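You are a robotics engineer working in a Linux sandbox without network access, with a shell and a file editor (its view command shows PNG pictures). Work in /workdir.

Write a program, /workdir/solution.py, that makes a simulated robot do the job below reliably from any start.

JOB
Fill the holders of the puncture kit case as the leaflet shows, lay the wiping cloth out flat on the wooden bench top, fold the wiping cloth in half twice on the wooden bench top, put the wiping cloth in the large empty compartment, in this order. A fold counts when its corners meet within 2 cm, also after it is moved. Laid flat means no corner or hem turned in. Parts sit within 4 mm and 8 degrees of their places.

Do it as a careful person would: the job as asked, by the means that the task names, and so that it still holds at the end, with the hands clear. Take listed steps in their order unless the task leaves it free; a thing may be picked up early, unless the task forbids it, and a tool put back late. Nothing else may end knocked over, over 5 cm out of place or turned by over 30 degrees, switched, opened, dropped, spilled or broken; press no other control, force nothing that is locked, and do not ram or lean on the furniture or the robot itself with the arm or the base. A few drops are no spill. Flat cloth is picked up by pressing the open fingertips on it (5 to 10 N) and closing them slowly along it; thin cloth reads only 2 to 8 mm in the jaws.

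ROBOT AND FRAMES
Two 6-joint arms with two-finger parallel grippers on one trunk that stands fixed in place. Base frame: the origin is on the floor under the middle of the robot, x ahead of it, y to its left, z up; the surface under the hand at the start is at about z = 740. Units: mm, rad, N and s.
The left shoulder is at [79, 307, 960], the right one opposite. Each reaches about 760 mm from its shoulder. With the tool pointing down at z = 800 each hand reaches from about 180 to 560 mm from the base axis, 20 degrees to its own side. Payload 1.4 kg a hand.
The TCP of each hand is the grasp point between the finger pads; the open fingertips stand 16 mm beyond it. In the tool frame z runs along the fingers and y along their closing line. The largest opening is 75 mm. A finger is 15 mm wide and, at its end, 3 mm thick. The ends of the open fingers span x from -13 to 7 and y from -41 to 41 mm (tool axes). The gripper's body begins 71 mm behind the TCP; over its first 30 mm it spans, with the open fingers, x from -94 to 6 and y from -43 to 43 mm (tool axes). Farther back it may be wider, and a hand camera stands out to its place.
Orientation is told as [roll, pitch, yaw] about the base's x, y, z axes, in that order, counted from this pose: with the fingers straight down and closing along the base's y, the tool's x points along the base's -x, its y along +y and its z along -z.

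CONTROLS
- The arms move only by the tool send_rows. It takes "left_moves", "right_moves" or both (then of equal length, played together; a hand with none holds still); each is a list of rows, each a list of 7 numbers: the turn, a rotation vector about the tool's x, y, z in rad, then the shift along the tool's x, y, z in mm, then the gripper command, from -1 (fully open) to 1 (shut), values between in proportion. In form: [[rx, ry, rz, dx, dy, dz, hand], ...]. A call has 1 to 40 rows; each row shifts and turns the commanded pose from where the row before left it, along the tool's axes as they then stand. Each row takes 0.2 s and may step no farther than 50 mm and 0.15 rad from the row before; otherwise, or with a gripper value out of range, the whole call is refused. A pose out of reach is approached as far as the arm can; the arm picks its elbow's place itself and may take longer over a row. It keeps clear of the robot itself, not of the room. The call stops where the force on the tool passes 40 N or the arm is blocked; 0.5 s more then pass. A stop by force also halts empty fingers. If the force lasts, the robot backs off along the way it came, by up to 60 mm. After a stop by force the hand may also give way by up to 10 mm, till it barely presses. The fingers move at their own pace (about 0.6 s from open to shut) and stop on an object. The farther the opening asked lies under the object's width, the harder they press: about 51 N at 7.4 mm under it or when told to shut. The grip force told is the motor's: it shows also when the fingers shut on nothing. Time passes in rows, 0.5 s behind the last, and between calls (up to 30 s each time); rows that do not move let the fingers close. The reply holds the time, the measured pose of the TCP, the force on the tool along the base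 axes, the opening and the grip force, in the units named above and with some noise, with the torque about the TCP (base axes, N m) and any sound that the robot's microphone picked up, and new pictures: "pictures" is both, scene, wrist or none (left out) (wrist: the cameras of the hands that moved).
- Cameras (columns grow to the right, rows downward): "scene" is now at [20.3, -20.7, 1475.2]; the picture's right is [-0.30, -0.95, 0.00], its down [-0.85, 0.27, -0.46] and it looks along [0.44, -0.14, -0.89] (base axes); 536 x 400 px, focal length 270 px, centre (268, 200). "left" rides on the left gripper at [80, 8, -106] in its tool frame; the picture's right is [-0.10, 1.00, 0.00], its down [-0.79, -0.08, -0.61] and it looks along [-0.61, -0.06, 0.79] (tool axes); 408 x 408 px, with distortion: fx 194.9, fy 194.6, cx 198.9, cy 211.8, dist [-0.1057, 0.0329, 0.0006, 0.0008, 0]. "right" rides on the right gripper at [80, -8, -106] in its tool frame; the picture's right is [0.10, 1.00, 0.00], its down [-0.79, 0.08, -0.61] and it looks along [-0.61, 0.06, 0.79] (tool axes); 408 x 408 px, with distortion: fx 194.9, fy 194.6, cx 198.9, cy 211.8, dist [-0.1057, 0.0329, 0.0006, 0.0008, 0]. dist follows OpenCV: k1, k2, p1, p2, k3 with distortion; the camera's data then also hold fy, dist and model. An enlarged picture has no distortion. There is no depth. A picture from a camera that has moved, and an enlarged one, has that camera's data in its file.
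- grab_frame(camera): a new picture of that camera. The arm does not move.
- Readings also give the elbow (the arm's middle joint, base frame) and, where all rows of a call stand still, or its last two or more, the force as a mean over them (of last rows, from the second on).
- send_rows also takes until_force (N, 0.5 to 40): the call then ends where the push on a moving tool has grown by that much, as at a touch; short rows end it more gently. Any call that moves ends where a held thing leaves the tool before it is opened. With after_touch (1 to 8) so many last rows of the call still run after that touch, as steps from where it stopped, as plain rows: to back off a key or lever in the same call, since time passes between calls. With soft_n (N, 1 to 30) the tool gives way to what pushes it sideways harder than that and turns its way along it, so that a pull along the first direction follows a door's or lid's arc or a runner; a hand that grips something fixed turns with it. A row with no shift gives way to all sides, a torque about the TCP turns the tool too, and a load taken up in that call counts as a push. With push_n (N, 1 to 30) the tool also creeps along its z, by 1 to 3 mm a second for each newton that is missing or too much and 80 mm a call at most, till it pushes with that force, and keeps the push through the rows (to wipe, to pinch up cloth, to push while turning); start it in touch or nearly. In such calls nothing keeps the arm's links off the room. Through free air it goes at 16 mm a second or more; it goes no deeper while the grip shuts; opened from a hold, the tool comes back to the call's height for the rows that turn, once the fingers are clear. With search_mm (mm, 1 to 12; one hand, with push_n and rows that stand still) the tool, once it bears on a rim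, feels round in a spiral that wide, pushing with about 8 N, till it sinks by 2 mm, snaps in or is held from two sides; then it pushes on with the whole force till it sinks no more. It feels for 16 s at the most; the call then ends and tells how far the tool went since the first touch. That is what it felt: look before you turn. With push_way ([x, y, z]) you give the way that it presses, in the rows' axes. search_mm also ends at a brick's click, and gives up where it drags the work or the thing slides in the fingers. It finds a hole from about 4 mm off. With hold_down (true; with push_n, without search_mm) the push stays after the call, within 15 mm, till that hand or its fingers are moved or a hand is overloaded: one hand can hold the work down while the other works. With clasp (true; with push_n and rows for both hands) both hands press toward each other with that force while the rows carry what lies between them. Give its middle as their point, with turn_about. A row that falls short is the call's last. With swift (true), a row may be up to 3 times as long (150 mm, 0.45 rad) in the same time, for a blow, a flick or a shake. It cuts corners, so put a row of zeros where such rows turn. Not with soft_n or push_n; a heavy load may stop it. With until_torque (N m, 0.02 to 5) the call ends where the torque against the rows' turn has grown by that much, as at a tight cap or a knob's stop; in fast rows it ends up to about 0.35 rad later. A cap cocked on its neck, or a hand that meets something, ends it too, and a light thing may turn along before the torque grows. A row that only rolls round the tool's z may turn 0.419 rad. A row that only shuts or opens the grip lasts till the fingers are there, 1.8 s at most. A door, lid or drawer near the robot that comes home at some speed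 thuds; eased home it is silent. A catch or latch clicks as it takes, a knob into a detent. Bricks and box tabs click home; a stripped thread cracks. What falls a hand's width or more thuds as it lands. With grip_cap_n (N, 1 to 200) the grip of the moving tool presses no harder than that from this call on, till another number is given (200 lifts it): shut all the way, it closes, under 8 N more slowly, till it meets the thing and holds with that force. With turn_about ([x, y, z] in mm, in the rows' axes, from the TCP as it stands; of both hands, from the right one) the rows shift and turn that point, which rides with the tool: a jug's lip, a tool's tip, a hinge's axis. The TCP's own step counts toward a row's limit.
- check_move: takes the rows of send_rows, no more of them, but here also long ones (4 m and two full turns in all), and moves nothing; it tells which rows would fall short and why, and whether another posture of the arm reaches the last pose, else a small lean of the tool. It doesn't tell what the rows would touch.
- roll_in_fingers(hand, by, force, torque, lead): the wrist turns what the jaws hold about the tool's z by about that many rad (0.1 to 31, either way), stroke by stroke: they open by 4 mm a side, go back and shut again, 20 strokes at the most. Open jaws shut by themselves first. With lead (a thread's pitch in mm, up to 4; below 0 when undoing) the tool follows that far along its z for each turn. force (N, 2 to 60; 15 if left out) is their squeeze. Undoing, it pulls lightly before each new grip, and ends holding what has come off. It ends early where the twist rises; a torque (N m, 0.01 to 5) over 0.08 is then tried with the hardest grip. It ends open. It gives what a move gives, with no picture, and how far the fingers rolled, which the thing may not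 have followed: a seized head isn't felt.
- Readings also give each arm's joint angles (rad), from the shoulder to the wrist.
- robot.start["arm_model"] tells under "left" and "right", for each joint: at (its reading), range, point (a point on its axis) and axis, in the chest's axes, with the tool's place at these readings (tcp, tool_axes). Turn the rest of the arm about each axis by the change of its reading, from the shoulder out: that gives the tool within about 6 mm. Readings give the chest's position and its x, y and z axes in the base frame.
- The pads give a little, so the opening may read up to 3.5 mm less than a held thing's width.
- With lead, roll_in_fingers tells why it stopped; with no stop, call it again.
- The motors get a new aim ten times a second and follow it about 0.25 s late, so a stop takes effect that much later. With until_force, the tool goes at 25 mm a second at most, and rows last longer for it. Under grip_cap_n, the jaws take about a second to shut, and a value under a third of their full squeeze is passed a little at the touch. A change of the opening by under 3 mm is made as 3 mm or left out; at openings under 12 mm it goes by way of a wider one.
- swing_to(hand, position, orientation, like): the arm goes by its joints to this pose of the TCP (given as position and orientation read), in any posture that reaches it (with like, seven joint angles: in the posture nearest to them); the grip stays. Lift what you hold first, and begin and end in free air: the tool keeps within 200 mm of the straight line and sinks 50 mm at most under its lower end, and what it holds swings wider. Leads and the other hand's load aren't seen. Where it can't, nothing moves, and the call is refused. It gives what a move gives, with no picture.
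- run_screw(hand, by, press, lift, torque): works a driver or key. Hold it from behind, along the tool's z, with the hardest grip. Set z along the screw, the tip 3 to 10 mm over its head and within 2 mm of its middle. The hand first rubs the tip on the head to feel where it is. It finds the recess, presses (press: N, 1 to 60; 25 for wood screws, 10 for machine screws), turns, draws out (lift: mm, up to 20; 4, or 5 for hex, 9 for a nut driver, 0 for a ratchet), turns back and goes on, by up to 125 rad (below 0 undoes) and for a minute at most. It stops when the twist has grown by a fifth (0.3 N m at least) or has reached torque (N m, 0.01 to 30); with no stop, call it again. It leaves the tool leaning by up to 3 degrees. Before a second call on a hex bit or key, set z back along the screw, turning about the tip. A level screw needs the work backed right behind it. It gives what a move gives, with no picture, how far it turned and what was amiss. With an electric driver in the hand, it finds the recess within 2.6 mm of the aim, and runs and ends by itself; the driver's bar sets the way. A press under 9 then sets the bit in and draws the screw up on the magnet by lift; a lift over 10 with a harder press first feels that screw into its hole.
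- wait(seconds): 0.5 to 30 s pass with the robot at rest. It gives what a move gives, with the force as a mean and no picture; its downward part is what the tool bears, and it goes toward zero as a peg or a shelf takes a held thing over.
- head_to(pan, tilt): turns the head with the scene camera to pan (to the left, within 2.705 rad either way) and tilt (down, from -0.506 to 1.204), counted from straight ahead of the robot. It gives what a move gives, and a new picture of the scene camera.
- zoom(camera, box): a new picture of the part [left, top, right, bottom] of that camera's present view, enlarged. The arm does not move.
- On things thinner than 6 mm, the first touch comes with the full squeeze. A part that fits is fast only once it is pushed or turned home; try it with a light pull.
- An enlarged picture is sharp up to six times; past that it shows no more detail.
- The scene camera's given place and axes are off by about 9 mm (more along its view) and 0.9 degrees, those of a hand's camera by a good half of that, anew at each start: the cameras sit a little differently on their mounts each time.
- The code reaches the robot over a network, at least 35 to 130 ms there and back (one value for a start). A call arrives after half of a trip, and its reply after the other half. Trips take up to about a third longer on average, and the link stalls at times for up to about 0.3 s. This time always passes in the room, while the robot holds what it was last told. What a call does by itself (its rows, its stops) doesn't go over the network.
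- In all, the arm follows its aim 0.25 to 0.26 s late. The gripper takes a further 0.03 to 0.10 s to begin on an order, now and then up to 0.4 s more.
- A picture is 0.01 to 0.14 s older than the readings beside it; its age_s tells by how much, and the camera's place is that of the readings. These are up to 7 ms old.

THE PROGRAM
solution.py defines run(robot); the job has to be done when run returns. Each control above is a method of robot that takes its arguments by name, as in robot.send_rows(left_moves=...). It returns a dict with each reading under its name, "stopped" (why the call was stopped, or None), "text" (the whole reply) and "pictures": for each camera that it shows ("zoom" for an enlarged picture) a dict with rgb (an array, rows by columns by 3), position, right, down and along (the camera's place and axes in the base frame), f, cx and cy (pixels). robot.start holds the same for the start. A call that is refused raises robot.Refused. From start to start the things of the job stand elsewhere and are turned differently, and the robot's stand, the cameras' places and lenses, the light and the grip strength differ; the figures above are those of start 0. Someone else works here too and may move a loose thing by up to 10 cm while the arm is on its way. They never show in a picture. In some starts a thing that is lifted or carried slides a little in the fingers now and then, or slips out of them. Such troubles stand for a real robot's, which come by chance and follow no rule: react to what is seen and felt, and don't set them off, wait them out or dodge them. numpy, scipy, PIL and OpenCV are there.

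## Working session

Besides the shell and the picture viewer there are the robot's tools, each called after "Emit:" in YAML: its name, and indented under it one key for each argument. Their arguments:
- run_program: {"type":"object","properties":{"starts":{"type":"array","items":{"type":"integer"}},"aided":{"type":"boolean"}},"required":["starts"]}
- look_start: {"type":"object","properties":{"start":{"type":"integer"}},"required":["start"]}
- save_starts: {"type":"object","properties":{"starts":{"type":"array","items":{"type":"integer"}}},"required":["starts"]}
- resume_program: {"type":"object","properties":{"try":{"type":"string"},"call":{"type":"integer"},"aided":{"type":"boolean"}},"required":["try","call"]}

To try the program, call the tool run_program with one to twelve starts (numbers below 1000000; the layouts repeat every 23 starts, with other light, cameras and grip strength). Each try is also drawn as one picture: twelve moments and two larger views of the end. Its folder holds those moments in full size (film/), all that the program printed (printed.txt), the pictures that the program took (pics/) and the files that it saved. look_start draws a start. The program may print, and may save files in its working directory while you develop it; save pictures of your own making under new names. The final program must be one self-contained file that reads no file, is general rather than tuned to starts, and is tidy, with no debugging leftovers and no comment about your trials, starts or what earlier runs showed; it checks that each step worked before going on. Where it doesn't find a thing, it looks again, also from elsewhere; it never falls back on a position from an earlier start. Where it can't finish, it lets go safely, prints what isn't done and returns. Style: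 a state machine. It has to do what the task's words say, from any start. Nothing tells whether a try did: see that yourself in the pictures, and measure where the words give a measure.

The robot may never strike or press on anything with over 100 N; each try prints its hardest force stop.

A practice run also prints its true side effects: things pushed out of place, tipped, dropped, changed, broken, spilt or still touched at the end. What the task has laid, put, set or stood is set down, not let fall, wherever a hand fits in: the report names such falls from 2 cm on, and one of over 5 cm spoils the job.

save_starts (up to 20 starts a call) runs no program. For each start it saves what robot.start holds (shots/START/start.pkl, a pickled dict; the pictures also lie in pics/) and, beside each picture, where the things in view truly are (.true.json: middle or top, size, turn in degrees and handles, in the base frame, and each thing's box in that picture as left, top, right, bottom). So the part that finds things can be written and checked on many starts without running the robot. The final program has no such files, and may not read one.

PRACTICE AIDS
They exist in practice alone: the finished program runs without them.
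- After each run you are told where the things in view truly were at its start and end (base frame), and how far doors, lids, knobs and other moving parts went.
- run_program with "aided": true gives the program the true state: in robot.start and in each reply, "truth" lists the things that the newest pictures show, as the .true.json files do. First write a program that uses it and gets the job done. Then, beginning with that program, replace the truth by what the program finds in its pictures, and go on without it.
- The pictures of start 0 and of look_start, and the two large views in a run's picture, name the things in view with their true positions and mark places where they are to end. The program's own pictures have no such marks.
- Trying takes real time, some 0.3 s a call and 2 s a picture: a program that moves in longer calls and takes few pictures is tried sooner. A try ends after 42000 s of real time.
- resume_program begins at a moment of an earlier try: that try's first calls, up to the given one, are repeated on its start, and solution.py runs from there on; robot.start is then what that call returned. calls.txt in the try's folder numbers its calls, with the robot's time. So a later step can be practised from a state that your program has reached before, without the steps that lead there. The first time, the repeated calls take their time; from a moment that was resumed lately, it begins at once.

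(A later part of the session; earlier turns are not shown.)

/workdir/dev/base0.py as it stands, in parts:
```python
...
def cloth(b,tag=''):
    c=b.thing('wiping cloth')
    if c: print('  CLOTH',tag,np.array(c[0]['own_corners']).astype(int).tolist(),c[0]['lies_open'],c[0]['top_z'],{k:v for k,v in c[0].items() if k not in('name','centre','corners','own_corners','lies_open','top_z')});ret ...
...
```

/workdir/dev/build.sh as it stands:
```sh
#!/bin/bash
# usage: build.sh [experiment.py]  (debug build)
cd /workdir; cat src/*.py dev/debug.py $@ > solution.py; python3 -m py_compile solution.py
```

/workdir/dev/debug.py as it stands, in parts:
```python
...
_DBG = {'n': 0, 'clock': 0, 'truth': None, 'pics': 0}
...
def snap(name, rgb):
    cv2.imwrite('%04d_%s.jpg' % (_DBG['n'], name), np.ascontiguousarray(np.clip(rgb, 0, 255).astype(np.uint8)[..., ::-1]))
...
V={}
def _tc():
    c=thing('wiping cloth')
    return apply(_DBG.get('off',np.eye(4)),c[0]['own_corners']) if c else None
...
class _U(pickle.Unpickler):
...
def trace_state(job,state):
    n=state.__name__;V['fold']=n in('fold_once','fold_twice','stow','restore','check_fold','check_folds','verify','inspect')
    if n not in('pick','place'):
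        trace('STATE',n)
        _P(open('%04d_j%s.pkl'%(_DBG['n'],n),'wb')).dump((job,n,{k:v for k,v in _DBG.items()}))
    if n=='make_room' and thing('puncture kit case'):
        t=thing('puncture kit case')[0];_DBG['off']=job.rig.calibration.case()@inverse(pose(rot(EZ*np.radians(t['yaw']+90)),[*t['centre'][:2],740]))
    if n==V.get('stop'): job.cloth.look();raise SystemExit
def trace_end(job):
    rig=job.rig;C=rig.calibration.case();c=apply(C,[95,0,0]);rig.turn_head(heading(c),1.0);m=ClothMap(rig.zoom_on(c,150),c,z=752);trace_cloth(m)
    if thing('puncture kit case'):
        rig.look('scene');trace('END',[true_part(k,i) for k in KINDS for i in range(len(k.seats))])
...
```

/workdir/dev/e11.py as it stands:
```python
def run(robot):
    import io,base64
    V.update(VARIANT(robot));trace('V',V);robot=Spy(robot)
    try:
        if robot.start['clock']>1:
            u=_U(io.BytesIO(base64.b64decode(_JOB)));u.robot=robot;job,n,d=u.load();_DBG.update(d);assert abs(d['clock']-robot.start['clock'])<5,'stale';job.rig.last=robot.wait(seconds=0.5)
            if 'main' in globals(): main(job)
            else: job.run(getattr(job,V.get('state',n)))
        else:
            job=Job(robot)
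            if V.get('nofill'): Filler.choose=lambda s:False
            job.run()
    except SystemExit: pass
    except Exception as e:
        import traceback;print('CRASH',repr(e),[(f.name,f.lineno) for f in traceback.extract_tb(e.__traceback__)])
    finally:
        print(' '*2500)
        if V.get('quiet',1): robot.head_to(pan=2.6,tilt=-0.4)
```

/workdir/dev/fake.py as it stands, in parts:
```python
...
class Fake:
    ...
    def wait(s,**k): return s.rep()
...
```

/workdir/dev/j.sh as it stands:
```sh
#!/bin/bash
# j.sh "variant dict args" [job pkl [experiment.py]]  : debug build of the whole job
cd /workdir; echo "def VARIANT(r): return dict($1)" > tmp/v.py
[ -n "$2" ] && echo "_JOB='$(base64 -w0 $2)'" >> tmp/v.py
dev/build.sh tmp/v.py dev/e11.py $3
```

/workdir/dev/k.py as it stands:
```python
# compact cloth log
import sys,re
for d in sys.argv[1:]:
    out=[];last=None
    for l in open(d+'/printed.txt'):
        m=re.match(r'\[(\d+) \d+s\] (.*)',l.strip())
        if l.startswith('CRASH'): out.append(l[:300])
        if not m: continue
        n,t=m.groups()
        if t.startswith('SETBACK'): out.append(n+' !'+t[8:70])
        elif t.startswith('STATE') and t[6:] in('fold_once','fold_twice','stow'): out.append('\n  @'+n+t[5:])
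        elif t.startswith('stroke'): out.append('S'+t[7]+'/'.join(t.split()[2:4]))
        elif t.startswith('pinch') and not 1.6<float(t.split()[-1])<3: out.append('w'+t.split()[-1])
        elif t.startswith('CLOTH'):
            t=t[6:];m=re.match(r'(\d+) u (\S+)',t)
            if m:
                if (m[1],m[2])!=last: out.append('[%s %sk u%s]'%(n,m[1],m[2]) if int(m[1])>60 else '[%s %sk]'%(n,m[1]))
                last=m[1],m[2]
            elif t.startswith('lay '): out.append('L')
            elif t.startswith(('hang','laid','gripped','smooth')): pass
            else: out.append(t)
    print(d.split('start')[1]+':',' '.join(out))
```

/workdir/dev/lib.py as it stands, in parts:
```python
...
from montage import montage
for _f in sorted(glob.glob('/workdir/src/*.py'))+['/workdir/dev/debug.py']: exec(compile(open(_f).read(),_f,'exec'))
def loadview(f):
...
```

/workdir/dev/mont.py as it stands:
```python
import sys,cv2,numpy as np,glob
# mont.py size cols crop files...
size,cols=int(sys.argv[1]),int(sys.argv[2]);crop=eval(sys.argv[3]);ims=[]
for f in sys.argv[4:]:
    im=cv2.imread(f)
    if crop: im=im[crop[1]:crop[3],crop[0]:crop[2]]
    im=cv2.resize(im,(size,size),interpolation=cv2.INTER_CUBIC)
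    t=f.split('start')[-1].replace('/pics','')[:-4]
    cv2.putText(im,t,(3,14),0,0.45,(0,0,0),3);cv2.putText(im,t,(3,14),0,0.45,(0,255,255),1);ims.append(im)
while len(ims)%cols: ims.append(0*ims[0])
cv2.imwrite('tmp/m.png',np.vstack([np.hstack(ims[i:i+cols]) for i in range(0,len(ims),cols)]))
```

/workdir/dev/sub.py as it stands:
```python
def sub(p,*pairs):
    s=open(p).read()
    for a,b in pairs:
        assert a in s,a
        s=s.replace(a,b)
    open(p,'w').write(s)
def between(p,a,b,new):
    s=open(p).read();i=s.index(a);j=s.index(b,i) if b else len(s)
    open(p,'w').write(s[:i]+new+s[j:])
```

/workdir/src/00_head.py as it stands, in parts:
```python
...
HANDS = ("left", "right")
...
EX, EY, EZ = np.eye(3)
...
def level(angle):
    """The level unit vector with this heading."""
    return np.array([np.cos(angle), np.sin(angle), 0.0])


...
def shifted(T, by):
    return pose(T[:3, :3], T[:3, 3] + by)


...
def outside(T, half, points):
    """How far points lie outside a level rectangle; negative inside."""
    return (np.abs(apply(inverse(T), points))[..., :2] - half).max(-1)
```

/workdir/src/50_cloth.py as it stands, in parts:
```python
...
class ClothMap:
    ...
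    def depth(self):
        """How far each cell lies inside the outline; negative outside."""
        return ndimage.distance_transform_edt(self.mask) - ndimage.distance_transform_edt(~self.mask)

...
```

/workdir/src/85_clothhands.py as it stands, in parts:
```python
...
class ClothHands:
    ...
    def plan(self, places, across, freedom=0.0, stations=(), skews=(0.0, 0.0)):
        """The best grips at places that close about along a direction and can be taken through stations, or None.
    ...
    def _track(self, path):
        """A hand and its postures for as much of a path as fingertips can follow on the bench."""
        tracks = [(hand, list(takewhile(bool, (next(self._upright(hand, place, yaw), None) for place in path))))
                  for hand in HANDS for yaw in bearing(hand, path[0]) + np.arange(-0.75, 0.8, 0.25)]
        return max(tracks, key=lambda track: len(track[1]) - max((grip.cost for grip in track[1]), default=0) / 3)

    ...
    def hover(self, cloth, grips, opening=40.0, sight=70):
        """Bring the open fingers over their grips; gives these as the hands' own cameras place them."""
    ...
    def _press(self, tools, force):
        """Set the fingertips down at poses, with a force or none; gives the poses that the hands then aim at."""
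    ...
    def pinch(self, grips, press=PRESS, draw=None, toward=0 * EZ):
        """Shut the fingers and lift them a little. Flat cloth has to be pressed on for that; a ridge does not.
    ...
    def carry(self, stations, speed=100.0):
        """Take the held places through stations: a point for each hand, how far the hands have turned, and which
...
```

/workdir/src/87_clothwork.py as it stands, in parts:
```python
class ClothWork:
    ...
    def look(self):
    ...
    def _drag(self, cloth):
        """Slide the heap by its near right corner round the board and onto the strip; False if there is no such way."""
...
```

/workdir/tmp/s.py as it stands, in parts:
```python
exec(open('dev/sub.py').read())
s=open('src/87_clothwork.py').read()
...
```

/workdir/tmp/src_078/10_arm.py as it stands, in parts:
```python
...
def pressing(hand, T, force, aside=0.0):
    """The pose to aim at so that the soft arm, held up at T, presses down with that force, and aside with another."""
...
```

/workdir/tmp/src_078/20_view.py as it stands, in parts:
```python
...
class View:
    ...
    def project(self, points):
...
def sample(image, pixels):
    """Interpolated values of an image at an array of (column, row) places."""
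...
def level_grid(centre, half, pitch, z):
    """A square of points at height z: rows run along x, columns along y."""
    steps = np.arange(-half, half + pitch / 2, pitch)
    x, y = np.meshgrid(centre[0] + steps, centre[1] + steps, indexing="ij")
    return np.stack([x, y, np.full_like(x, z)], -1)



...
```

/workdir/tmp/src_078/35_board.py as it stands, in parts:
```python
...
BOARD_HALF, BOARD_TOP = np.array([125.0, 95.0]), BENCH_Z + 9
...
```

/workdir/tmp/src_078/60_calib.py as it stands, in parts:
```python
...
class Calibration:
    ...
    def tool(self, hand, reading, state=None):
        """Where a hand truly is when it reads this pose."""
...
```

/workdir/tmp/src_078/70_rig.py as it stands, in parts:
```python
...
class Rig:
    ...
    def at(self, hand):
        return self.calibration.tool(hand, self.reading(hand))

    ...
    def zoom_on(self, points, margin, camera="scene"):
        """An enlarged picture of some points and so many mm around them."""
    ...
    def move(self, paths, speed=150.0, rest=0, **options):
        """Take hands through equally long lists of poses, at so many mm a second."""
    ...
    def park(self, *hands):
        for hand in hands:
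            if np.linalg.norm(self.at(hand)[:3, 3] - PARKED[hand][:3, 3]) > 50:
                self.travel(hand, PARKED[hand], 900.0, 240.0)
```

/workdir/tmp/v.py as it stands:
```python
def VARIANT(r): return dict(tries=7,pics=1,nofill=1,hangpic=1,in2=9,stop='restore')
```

View /workdir/tmp/m.png

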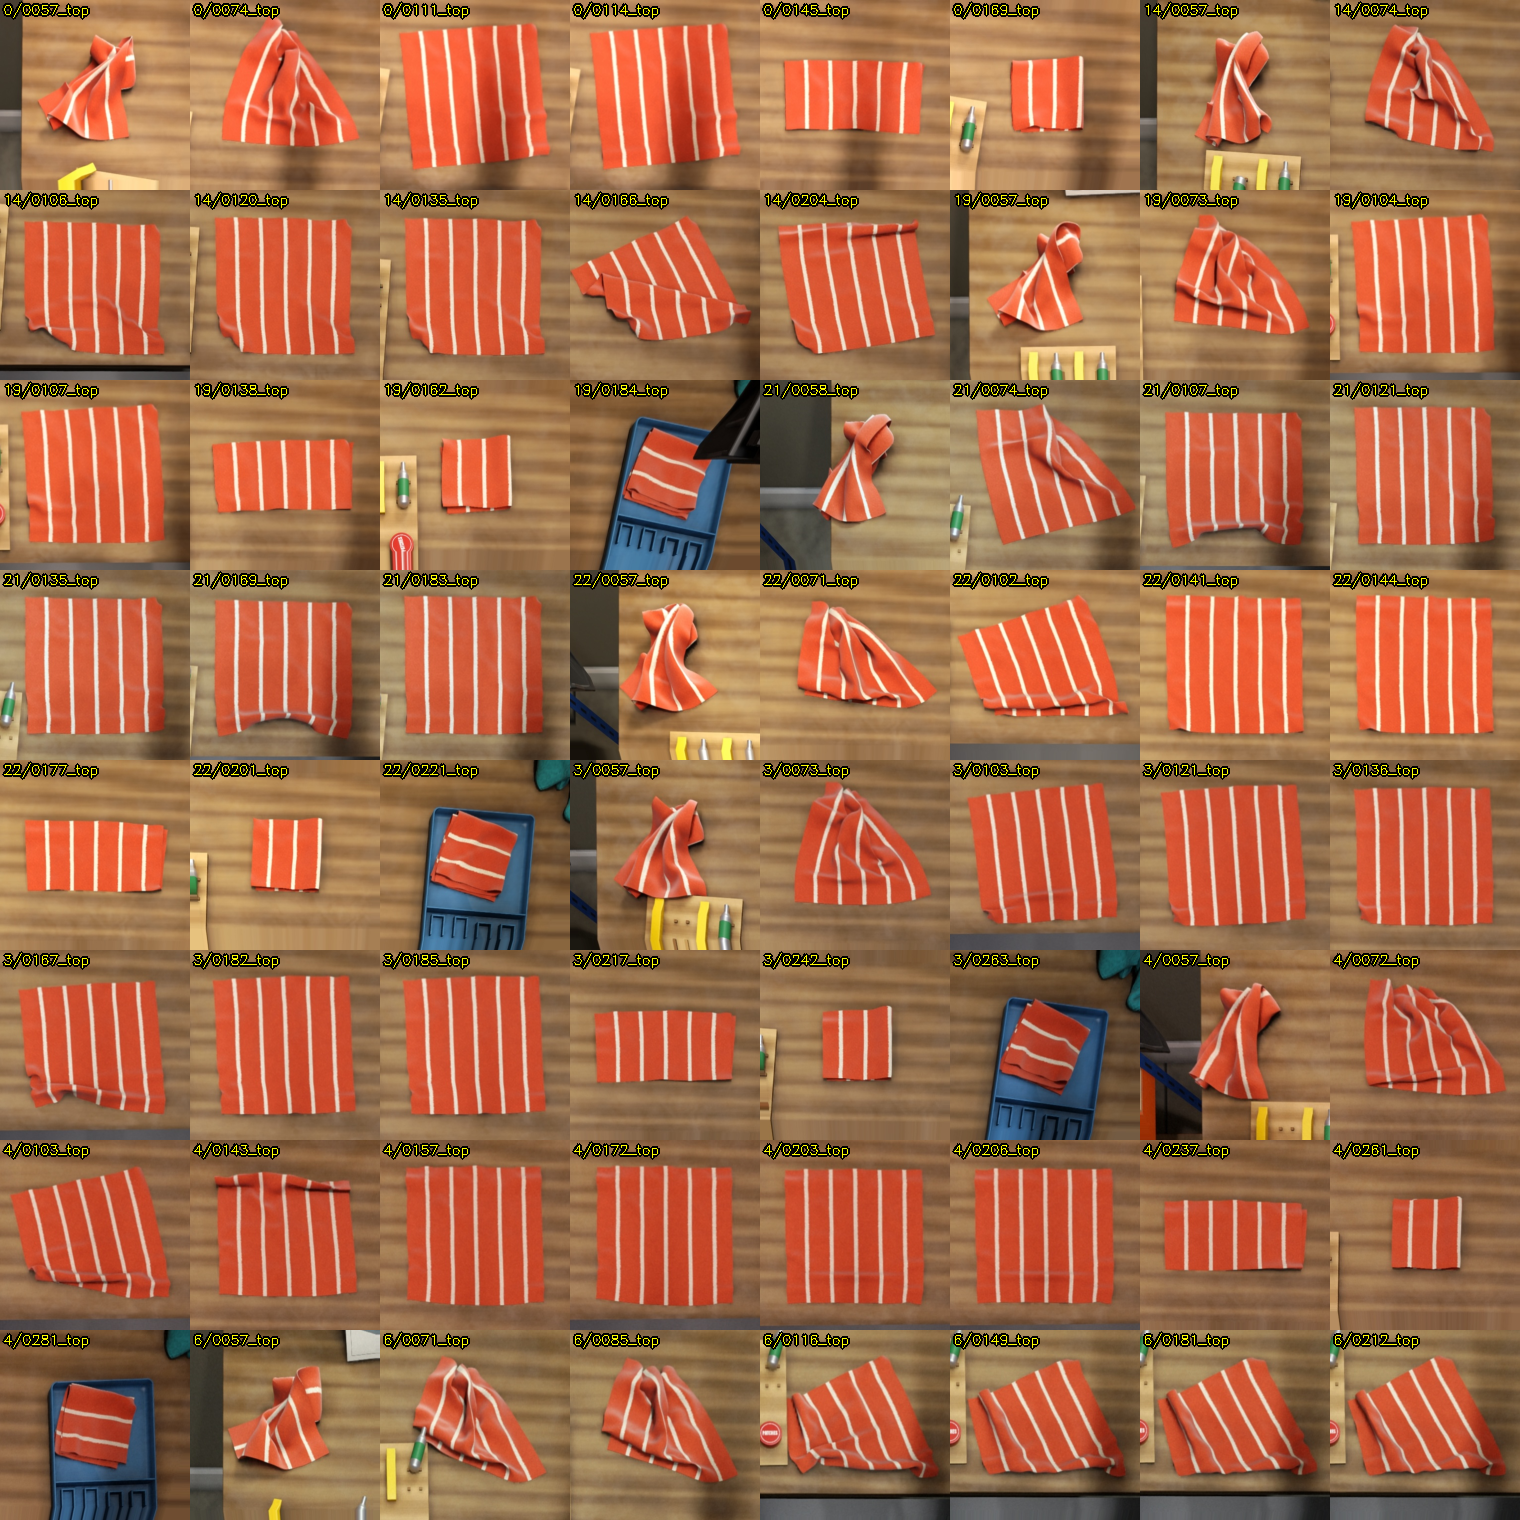

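```bash
cd /workdir; F=""; for s in 14 19 21 0 22 3; do F="$F $(ls runs/079_start$s/*_hang.jpg | head -1)"; done; python3 - $F <<'E'
import sys,cv2,numpy as np
ims=[]
for f in sys.argv[1:]:
    im=cv2.imread(f);im=cv2.resize(im,(640,220));cv2.putText(im,f[14:],(3,14),0,.5,(0,255,255),1);ims.append(im)
cv2.imwrite('tmp/m.png',np.vstack([np.hstack(ims[i:i+2]) for i in (0,2,4)]))
E
```

```text
(no output)
```

View /workdir/tmp/m.png

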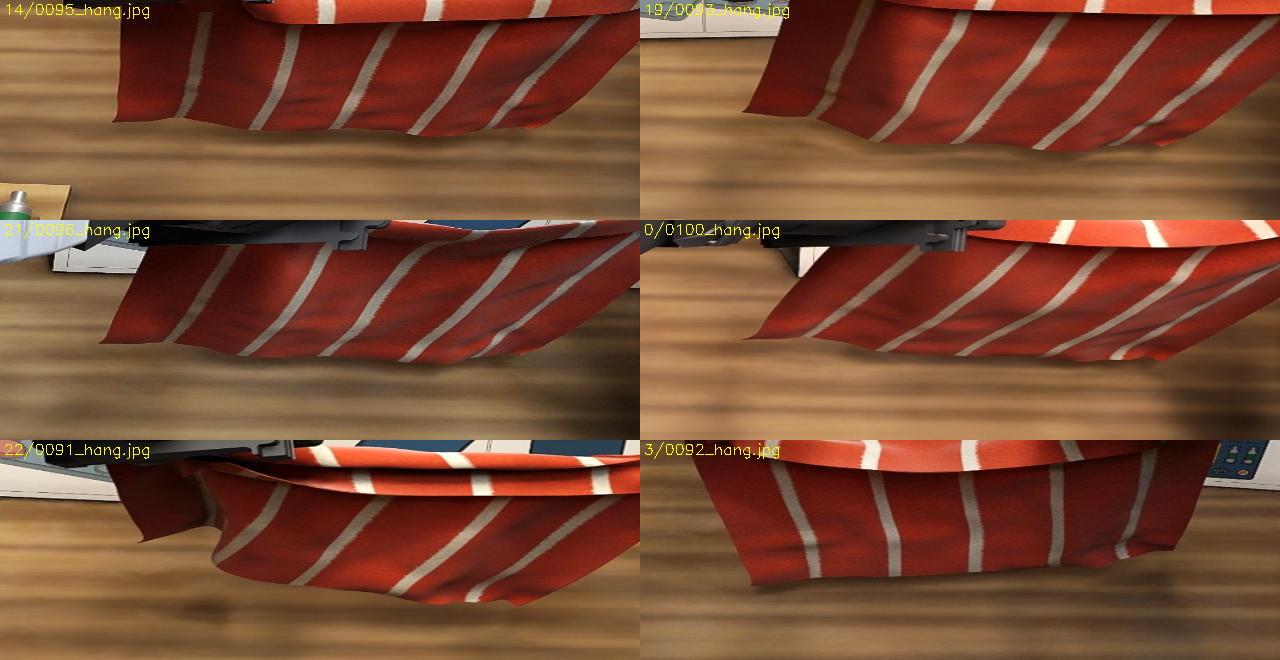

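```bash
cd /workdir && python3 - <<'E'
exec(open('dev/sub.py').read())
sub('dev/e11.py',("u=_U(io.BytesIO(base64.b64decode(_JOB)));u.robot=robot;job,n,d=u.load();_DBG.update(d);",
"""def ld(b):
                u=_U(io.BytesIO(base64.b64decode(b)));u.robot=robot;return u.load()
            job,n,d=min(map(ld,_JOB),key=lambda j:abs(j[2]['clock']-robot.start['clock'])+np.abs(np.subtract(j[0].rig.last['right_position'],robot.start['right_position'])).sum()*5);_DBG.update(d);"""))
sub('dev/j.sh',("""[ -n "$2" ] && echo "_JOB='$(base64 -w0 $2)'" >> tmp/v.py""","""echo "_JOB=[]" >> tmp/v.py; for f in $2; do echo "_JOB.append('$(base64 -w0 $f)')" >> tmp/v.py; done"""))
sub('dev/e11.py',("        if V.get('quiet',1): robot.head_to(pan=2.6,tilt=-0.4)\n",""))
sub('dev/debug.py',("if n==V.get('stop'): job.cloth.look();raise SystemExit","""if n==V.get('stop'):
        if n=='restore': job.rig.park(*HANDS);trace_end(job)
        else: job.cloth.look()
        raise SystemExit"""))
E
cat > tmp/x1.py <<'E'
def main(job):
    w=job.cloth;rig=job.rig;cloth=w.look()
    inner = cloth.points[(cloth.depth[cloth.mask] > 24) & (outside(w.board, BOARD_HALF, cloth.points) > 30)]
    p=inner[(inner @ level(-0.7 * np.pi)).argmax()]
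    st=[({'left':p+d},0.0) for d in ([0,0,100],[0,0,250],[-20,-40,380])]
    w.hands.pinch(w.hands.hover(cloth,w.hands.plan({'left':p},EX,1.2,st)))
    w.hands.carry(st,60);rig.robot.wait(seconds=2)
    for t in (0,1.0,-1.0):
        w.hands.carry([(st[-1][0],t)]);rig.robot.wait(seconds=2);rig.look('scene');k=_tc();snap('hang',rig.zoom_on(k[1]+[0,0,10],50).rgb)
E
dev/j.sh "pics=0" "runs/079_start14/0053_jspread.pkl $(ls runs/079_start21/*jspread.pkl | head -1)" tmp/x1.py; ls runs/079_start{14,21}/*jspread.pkl | grep /005
```

```text
runs/079_start14/0053_jspread.pkl
runs/079_start21/0054_jspread.pkl
```

Emit:
resume_program:
  try: "079_start14"
  call: 53
  aided: true

```text
start 14: the program ran to its end; ended at 125 s after 27 calls; force stops 0; side effects: wiping cloth is still touched; picture: runs/080_start14/film.png
truly, at the start (base frame, mm): puncture kit case middle [474.0, -106.0, 751.0], turned -79.0 degrees; tyre lever middle [464.0, 243.0, 755.0], turned -94.0 degrees; tyre lever middle [458.0, 154.0, 755.0], turned -94.0 degrees; gas cartridge middle [427.0, 200.0, 760.0], turned 79.0 degrees; gas cartridge middle [455.0, 108.0, 760.0], turned -94.0 degrees; patch tin middle [362.0, 126.0, 760.0], turned 83.0 degrees; spoke key middle [330.0, 193.0, 757.0], turned -94.0 degrees; glue bottle middle [318.0, 270.0, 775.0], turned 12.0 degrees; wiping cloth middle [653.0, 198.0, 759.0], its own corners [[687.0, 237.0, 744.0], [715.0, 177.0, 741.0], [569.0, 144.0, 741.0], [565.0, 292.0, 741.0]], 27% lying open; wooden bench top top [640.0, -250.0, 740.0], turned -90.0 degrees; large empty compartment top [568.0, -87.0, 744.0], turned -79.0 degrees; puncture parts board middle [399.0, 179.0, 746.0], turned -94.0 degrees
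truly, at the end (base frame, mm): puncture kit case middle [413.0, -501.0, 751.0], turned -78.0 degrees; tyre lever middle [464.0, 243.0, 755.0], turned -94.0 degrees; tyre lever middle [458.0, 154.0, 755.0], turned -94.0 degrees; gas cartridge middle [427.0, 200.0, 760.0], turned 79.0 degrees; gas cartridge middle [455.0, 108.0, 760.0], turned -94.0 degrees; patch tin middle [362.0, 126.0, 760.0], turned 83.0 degrees; spoke key middle [330.0, 193.0, 757.0], turned -94.0 degrees; glue bottle middle [318.0, 270.0, 775.0], turned 12.0 degrees; wiping cloth middle [581.0, 147.0, 987.0], its own corners [[580.0, 176.0, 817.0], [562.0, 92.0, 931.0], [571.0, 98.0, 1106.0], [538.0, 195.0, 920.0]], 11% lying open; wooden bench top top [640.0, -250.0, 740.0], turned -90.0 degrees; large empty compartment top [507.0, -481.0, 744.0], turned -78.0 degrees; puncture parts board middle [399.0, 179.0, 746.0], turned -94.0 degrees
```

Emit:
resume_program:
  try: "079_start21"
  call: 54
  aided: true

```text
start 21: the program ran to its end; ended at 120 s after 27 calls; force stops 0; side effects: wiping cloth is still touched; picture: runs/081_start21/film.png
truly, at the start (base frame, mm): puncture kit case middle [356.0, -215.0, 751.0], turned -87.0 degrees; tyre lever middle [309.0, 179.0, 754.0], turned 17.0 degrees; tyre lever middle [309.0, 54.0, 755.0], turned -95.0 degrees; gas cartridge middle [313.0, 97.0, 760.0], turned -95.0 degrees; gas cartridge middle [338.0, 3.0, 760.0], turned -101.0 degrees; patch tin middle [177.0, 26.0, 760.0], turned -95.0 degrees; spoke key middle [198.0, 103.0, 757.0], turned 41.0 degrees; glue bottle middle [225.0, 152.0, 775.0], turned -173.0 degrees; wiping cloth middle [576.0, 206.0, 759.0], its own corners [[622.0, 229.0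, 741.0], [639.0, 157.0, 741.0], [488.0, 156.0, 744.0], [541.0, 276.0, 692.0]], 26% lying open; wooden bench top top [540.0, -350.0, 740.0], turned -90.0 degrees; large empty compartment top [452.0, -210.0, 744.0], turned -87.0 degrees; puncture parts board middle [251.0, 80.0, 746.0], turned -95.0 degrees
truly, at the end (base frame, mm): puncture kit case middle [404.0, -584.0, 751.0], turned -87.0 degrees; tyre lever middle [309.0, 179.0, 754.0], turned 17.0 degrees; tyre lever middle [309.0, 54.0, 755.0], turned -95.0 degrees; gas cartridge middle [313.0, 97.0, 760.0], turned -95.0 degrees; gas cartridge middle [338.0, 3.0, 760.0], turned -101.0 degrees; patch tin middle [177.0, 26.0, 760.0], turned -95.0 degrees; spoke key middle [198.0, 103.0, 757.0], turned 41.0 degrees; glue bottle middle [225.0, 152.0, 775.0], turned -173.0 degrees; wiping cloth middle [500.0, 157.0, 973.0], its own corners [[496.0, 185.0, 801.0], [510.0, 102.0, 913.0], [462.0, 124.0, 1122.0], [438.0, 174.0, 902.0]], 12% lying open; wooden bench top top [540.0, -350.0, 740.0], turned -90.0 degrees; large empty compartment top [500.0, -579.0, 744.0], turned -87.0 degrees
```

```bash
cd /workdir && python3 dev/mont.py 220 6 None runs/08[01]*/*_hang.jpg
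```

```text
(no output)
```

View /workdir/tmp/m.png

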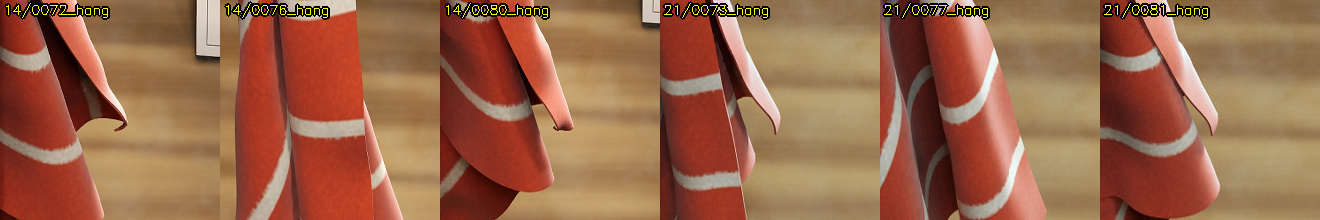

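```bash
cd /workdir; cat > tmp/x1.py <<'E'
def main(job):
    w=job.cloth;rig=job.rig;cloth=w.look()
    def stroke(cloth,path,opening,sight):
        s=w.hands;hand,track=s._track(path)
        s._press({hand: s.hover(cloth, {hand: track[0]}, opening, sight)[hand].tool}, 4.5)
        for g in track:
            rig.move({hand:[pressing(hand,g.tool,4.5)]},70,loaded=True)
            c=g.tool[:3,3]+[50,110,0];v=rig.zoom_on(c,220);snap('drag',sample(v.rgb,v.project(level_grid(c,190,1.,742)))[::-1,::-1])
        rig.move({hand: [shifted(rig.at(hand), EZ * rise) for rise in (3, 25)]}, 70)
    w.hands.stroke=stroke;w._drag(cloth);w.look()
E
dev/j.sh "pics=0" "runs/079_start22/0053_jspread.pkl" tmp/x1.py
```

```text
(no output)
```

Emit:
resume_program:
  try: "079_start22"
  call: 53
  aided: true

```text
start 22: the program ran to its end; ended at 108 s after 34 calls; force stops 0; side effects: none; picture: runs/082_start22/film.png
truly, at the start (base frame, mm): puncture kit case middle [432.0, 53.0, 751.0], turned -95.0 degrees; tyre lever middle [376.0, 385.0, 755.0], turned -91.0 degrees; tyre lever middle [374.0, 295.0, 755.0], turned -91.0 degrees; gas cartridge middle [375.0, 338.0, 760.0], turned -91.0 degrees; gas cartridge middle [373.0, 248.0, 760.0], turned -91.0 degrees; patch tin middle [268.0, 251.0, 760.0], turned -46.0 degrees; spoke key middle [236.0, 325.0, 757.0], turned -61.0 degrees; glue bottle middle [286.0, 395.0, 775.0], turned -111.0 degrees; wiping cloth middle [595.0, 408.0, 756.0], its own corners [[633.0, 449.0, 741.0], [672.0, 394.0, 741.0], [527.0, 317.0, 741.0], [534.0, 515.0, 741.0]], 30% lying open; wooden bench top top [590.0, -100.0, 740.0], turned -90.0 degrees; large empty compartment top [528.0, 44.0, 744.0], turned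 -95.0 degrees; puncture parts board middle [314.0, 318.0, 746.0], turned -91.0 degrees
truly, at the end (base frame, mm): puncture kit case middle [400.0, -385.0, 751.0], turned -95.0 degrees; tyre lever middle [376.0, 385.0, 755.0], turned -91.0 degrees; tyre lever middle [374.0, 295.0, 755.0], turned -91.0 degrees; gas cartridge middle [375.0, 338.0, 760.0], turned -91.0 degrees; gas cartridge middle [373.0, 248.0, 760.0], turned -91.0 degrees; patch tin middle [268.0, 251.0, 760.0], turned -46.0 degrees; spoke key middle [236.0, 325.0, 757.0], turned -61.0 degrees; glue bottle middle [286.0, 395.0, 775.0], turned -111.0 degrees; wiping cloth middle [432.0, 17.0, 750.0], its own corners [[551.0, 96.0, 743.0], [528.0, 39.0, 741.0], [369.0, -156.0, 742.0], [364.0, 107.0, 741.0]], 51% lying open; wooden bench top top [590.0, -100.0, 740.0], turned -90.0 degrees; large empty compartment top [496.0, -392.0, 744.0], turned -95.0 degrees; puncture parts board middle [314.0, 318.0, 746.0], turned -91.0 degrees
```

```bash
cd /workdir && python3 dev/mont.py 280 5 None runs/082*/*_drag.jpg $(ls runs/082*/*_top.jpg | tail -1)
```

```text
(no output)
```

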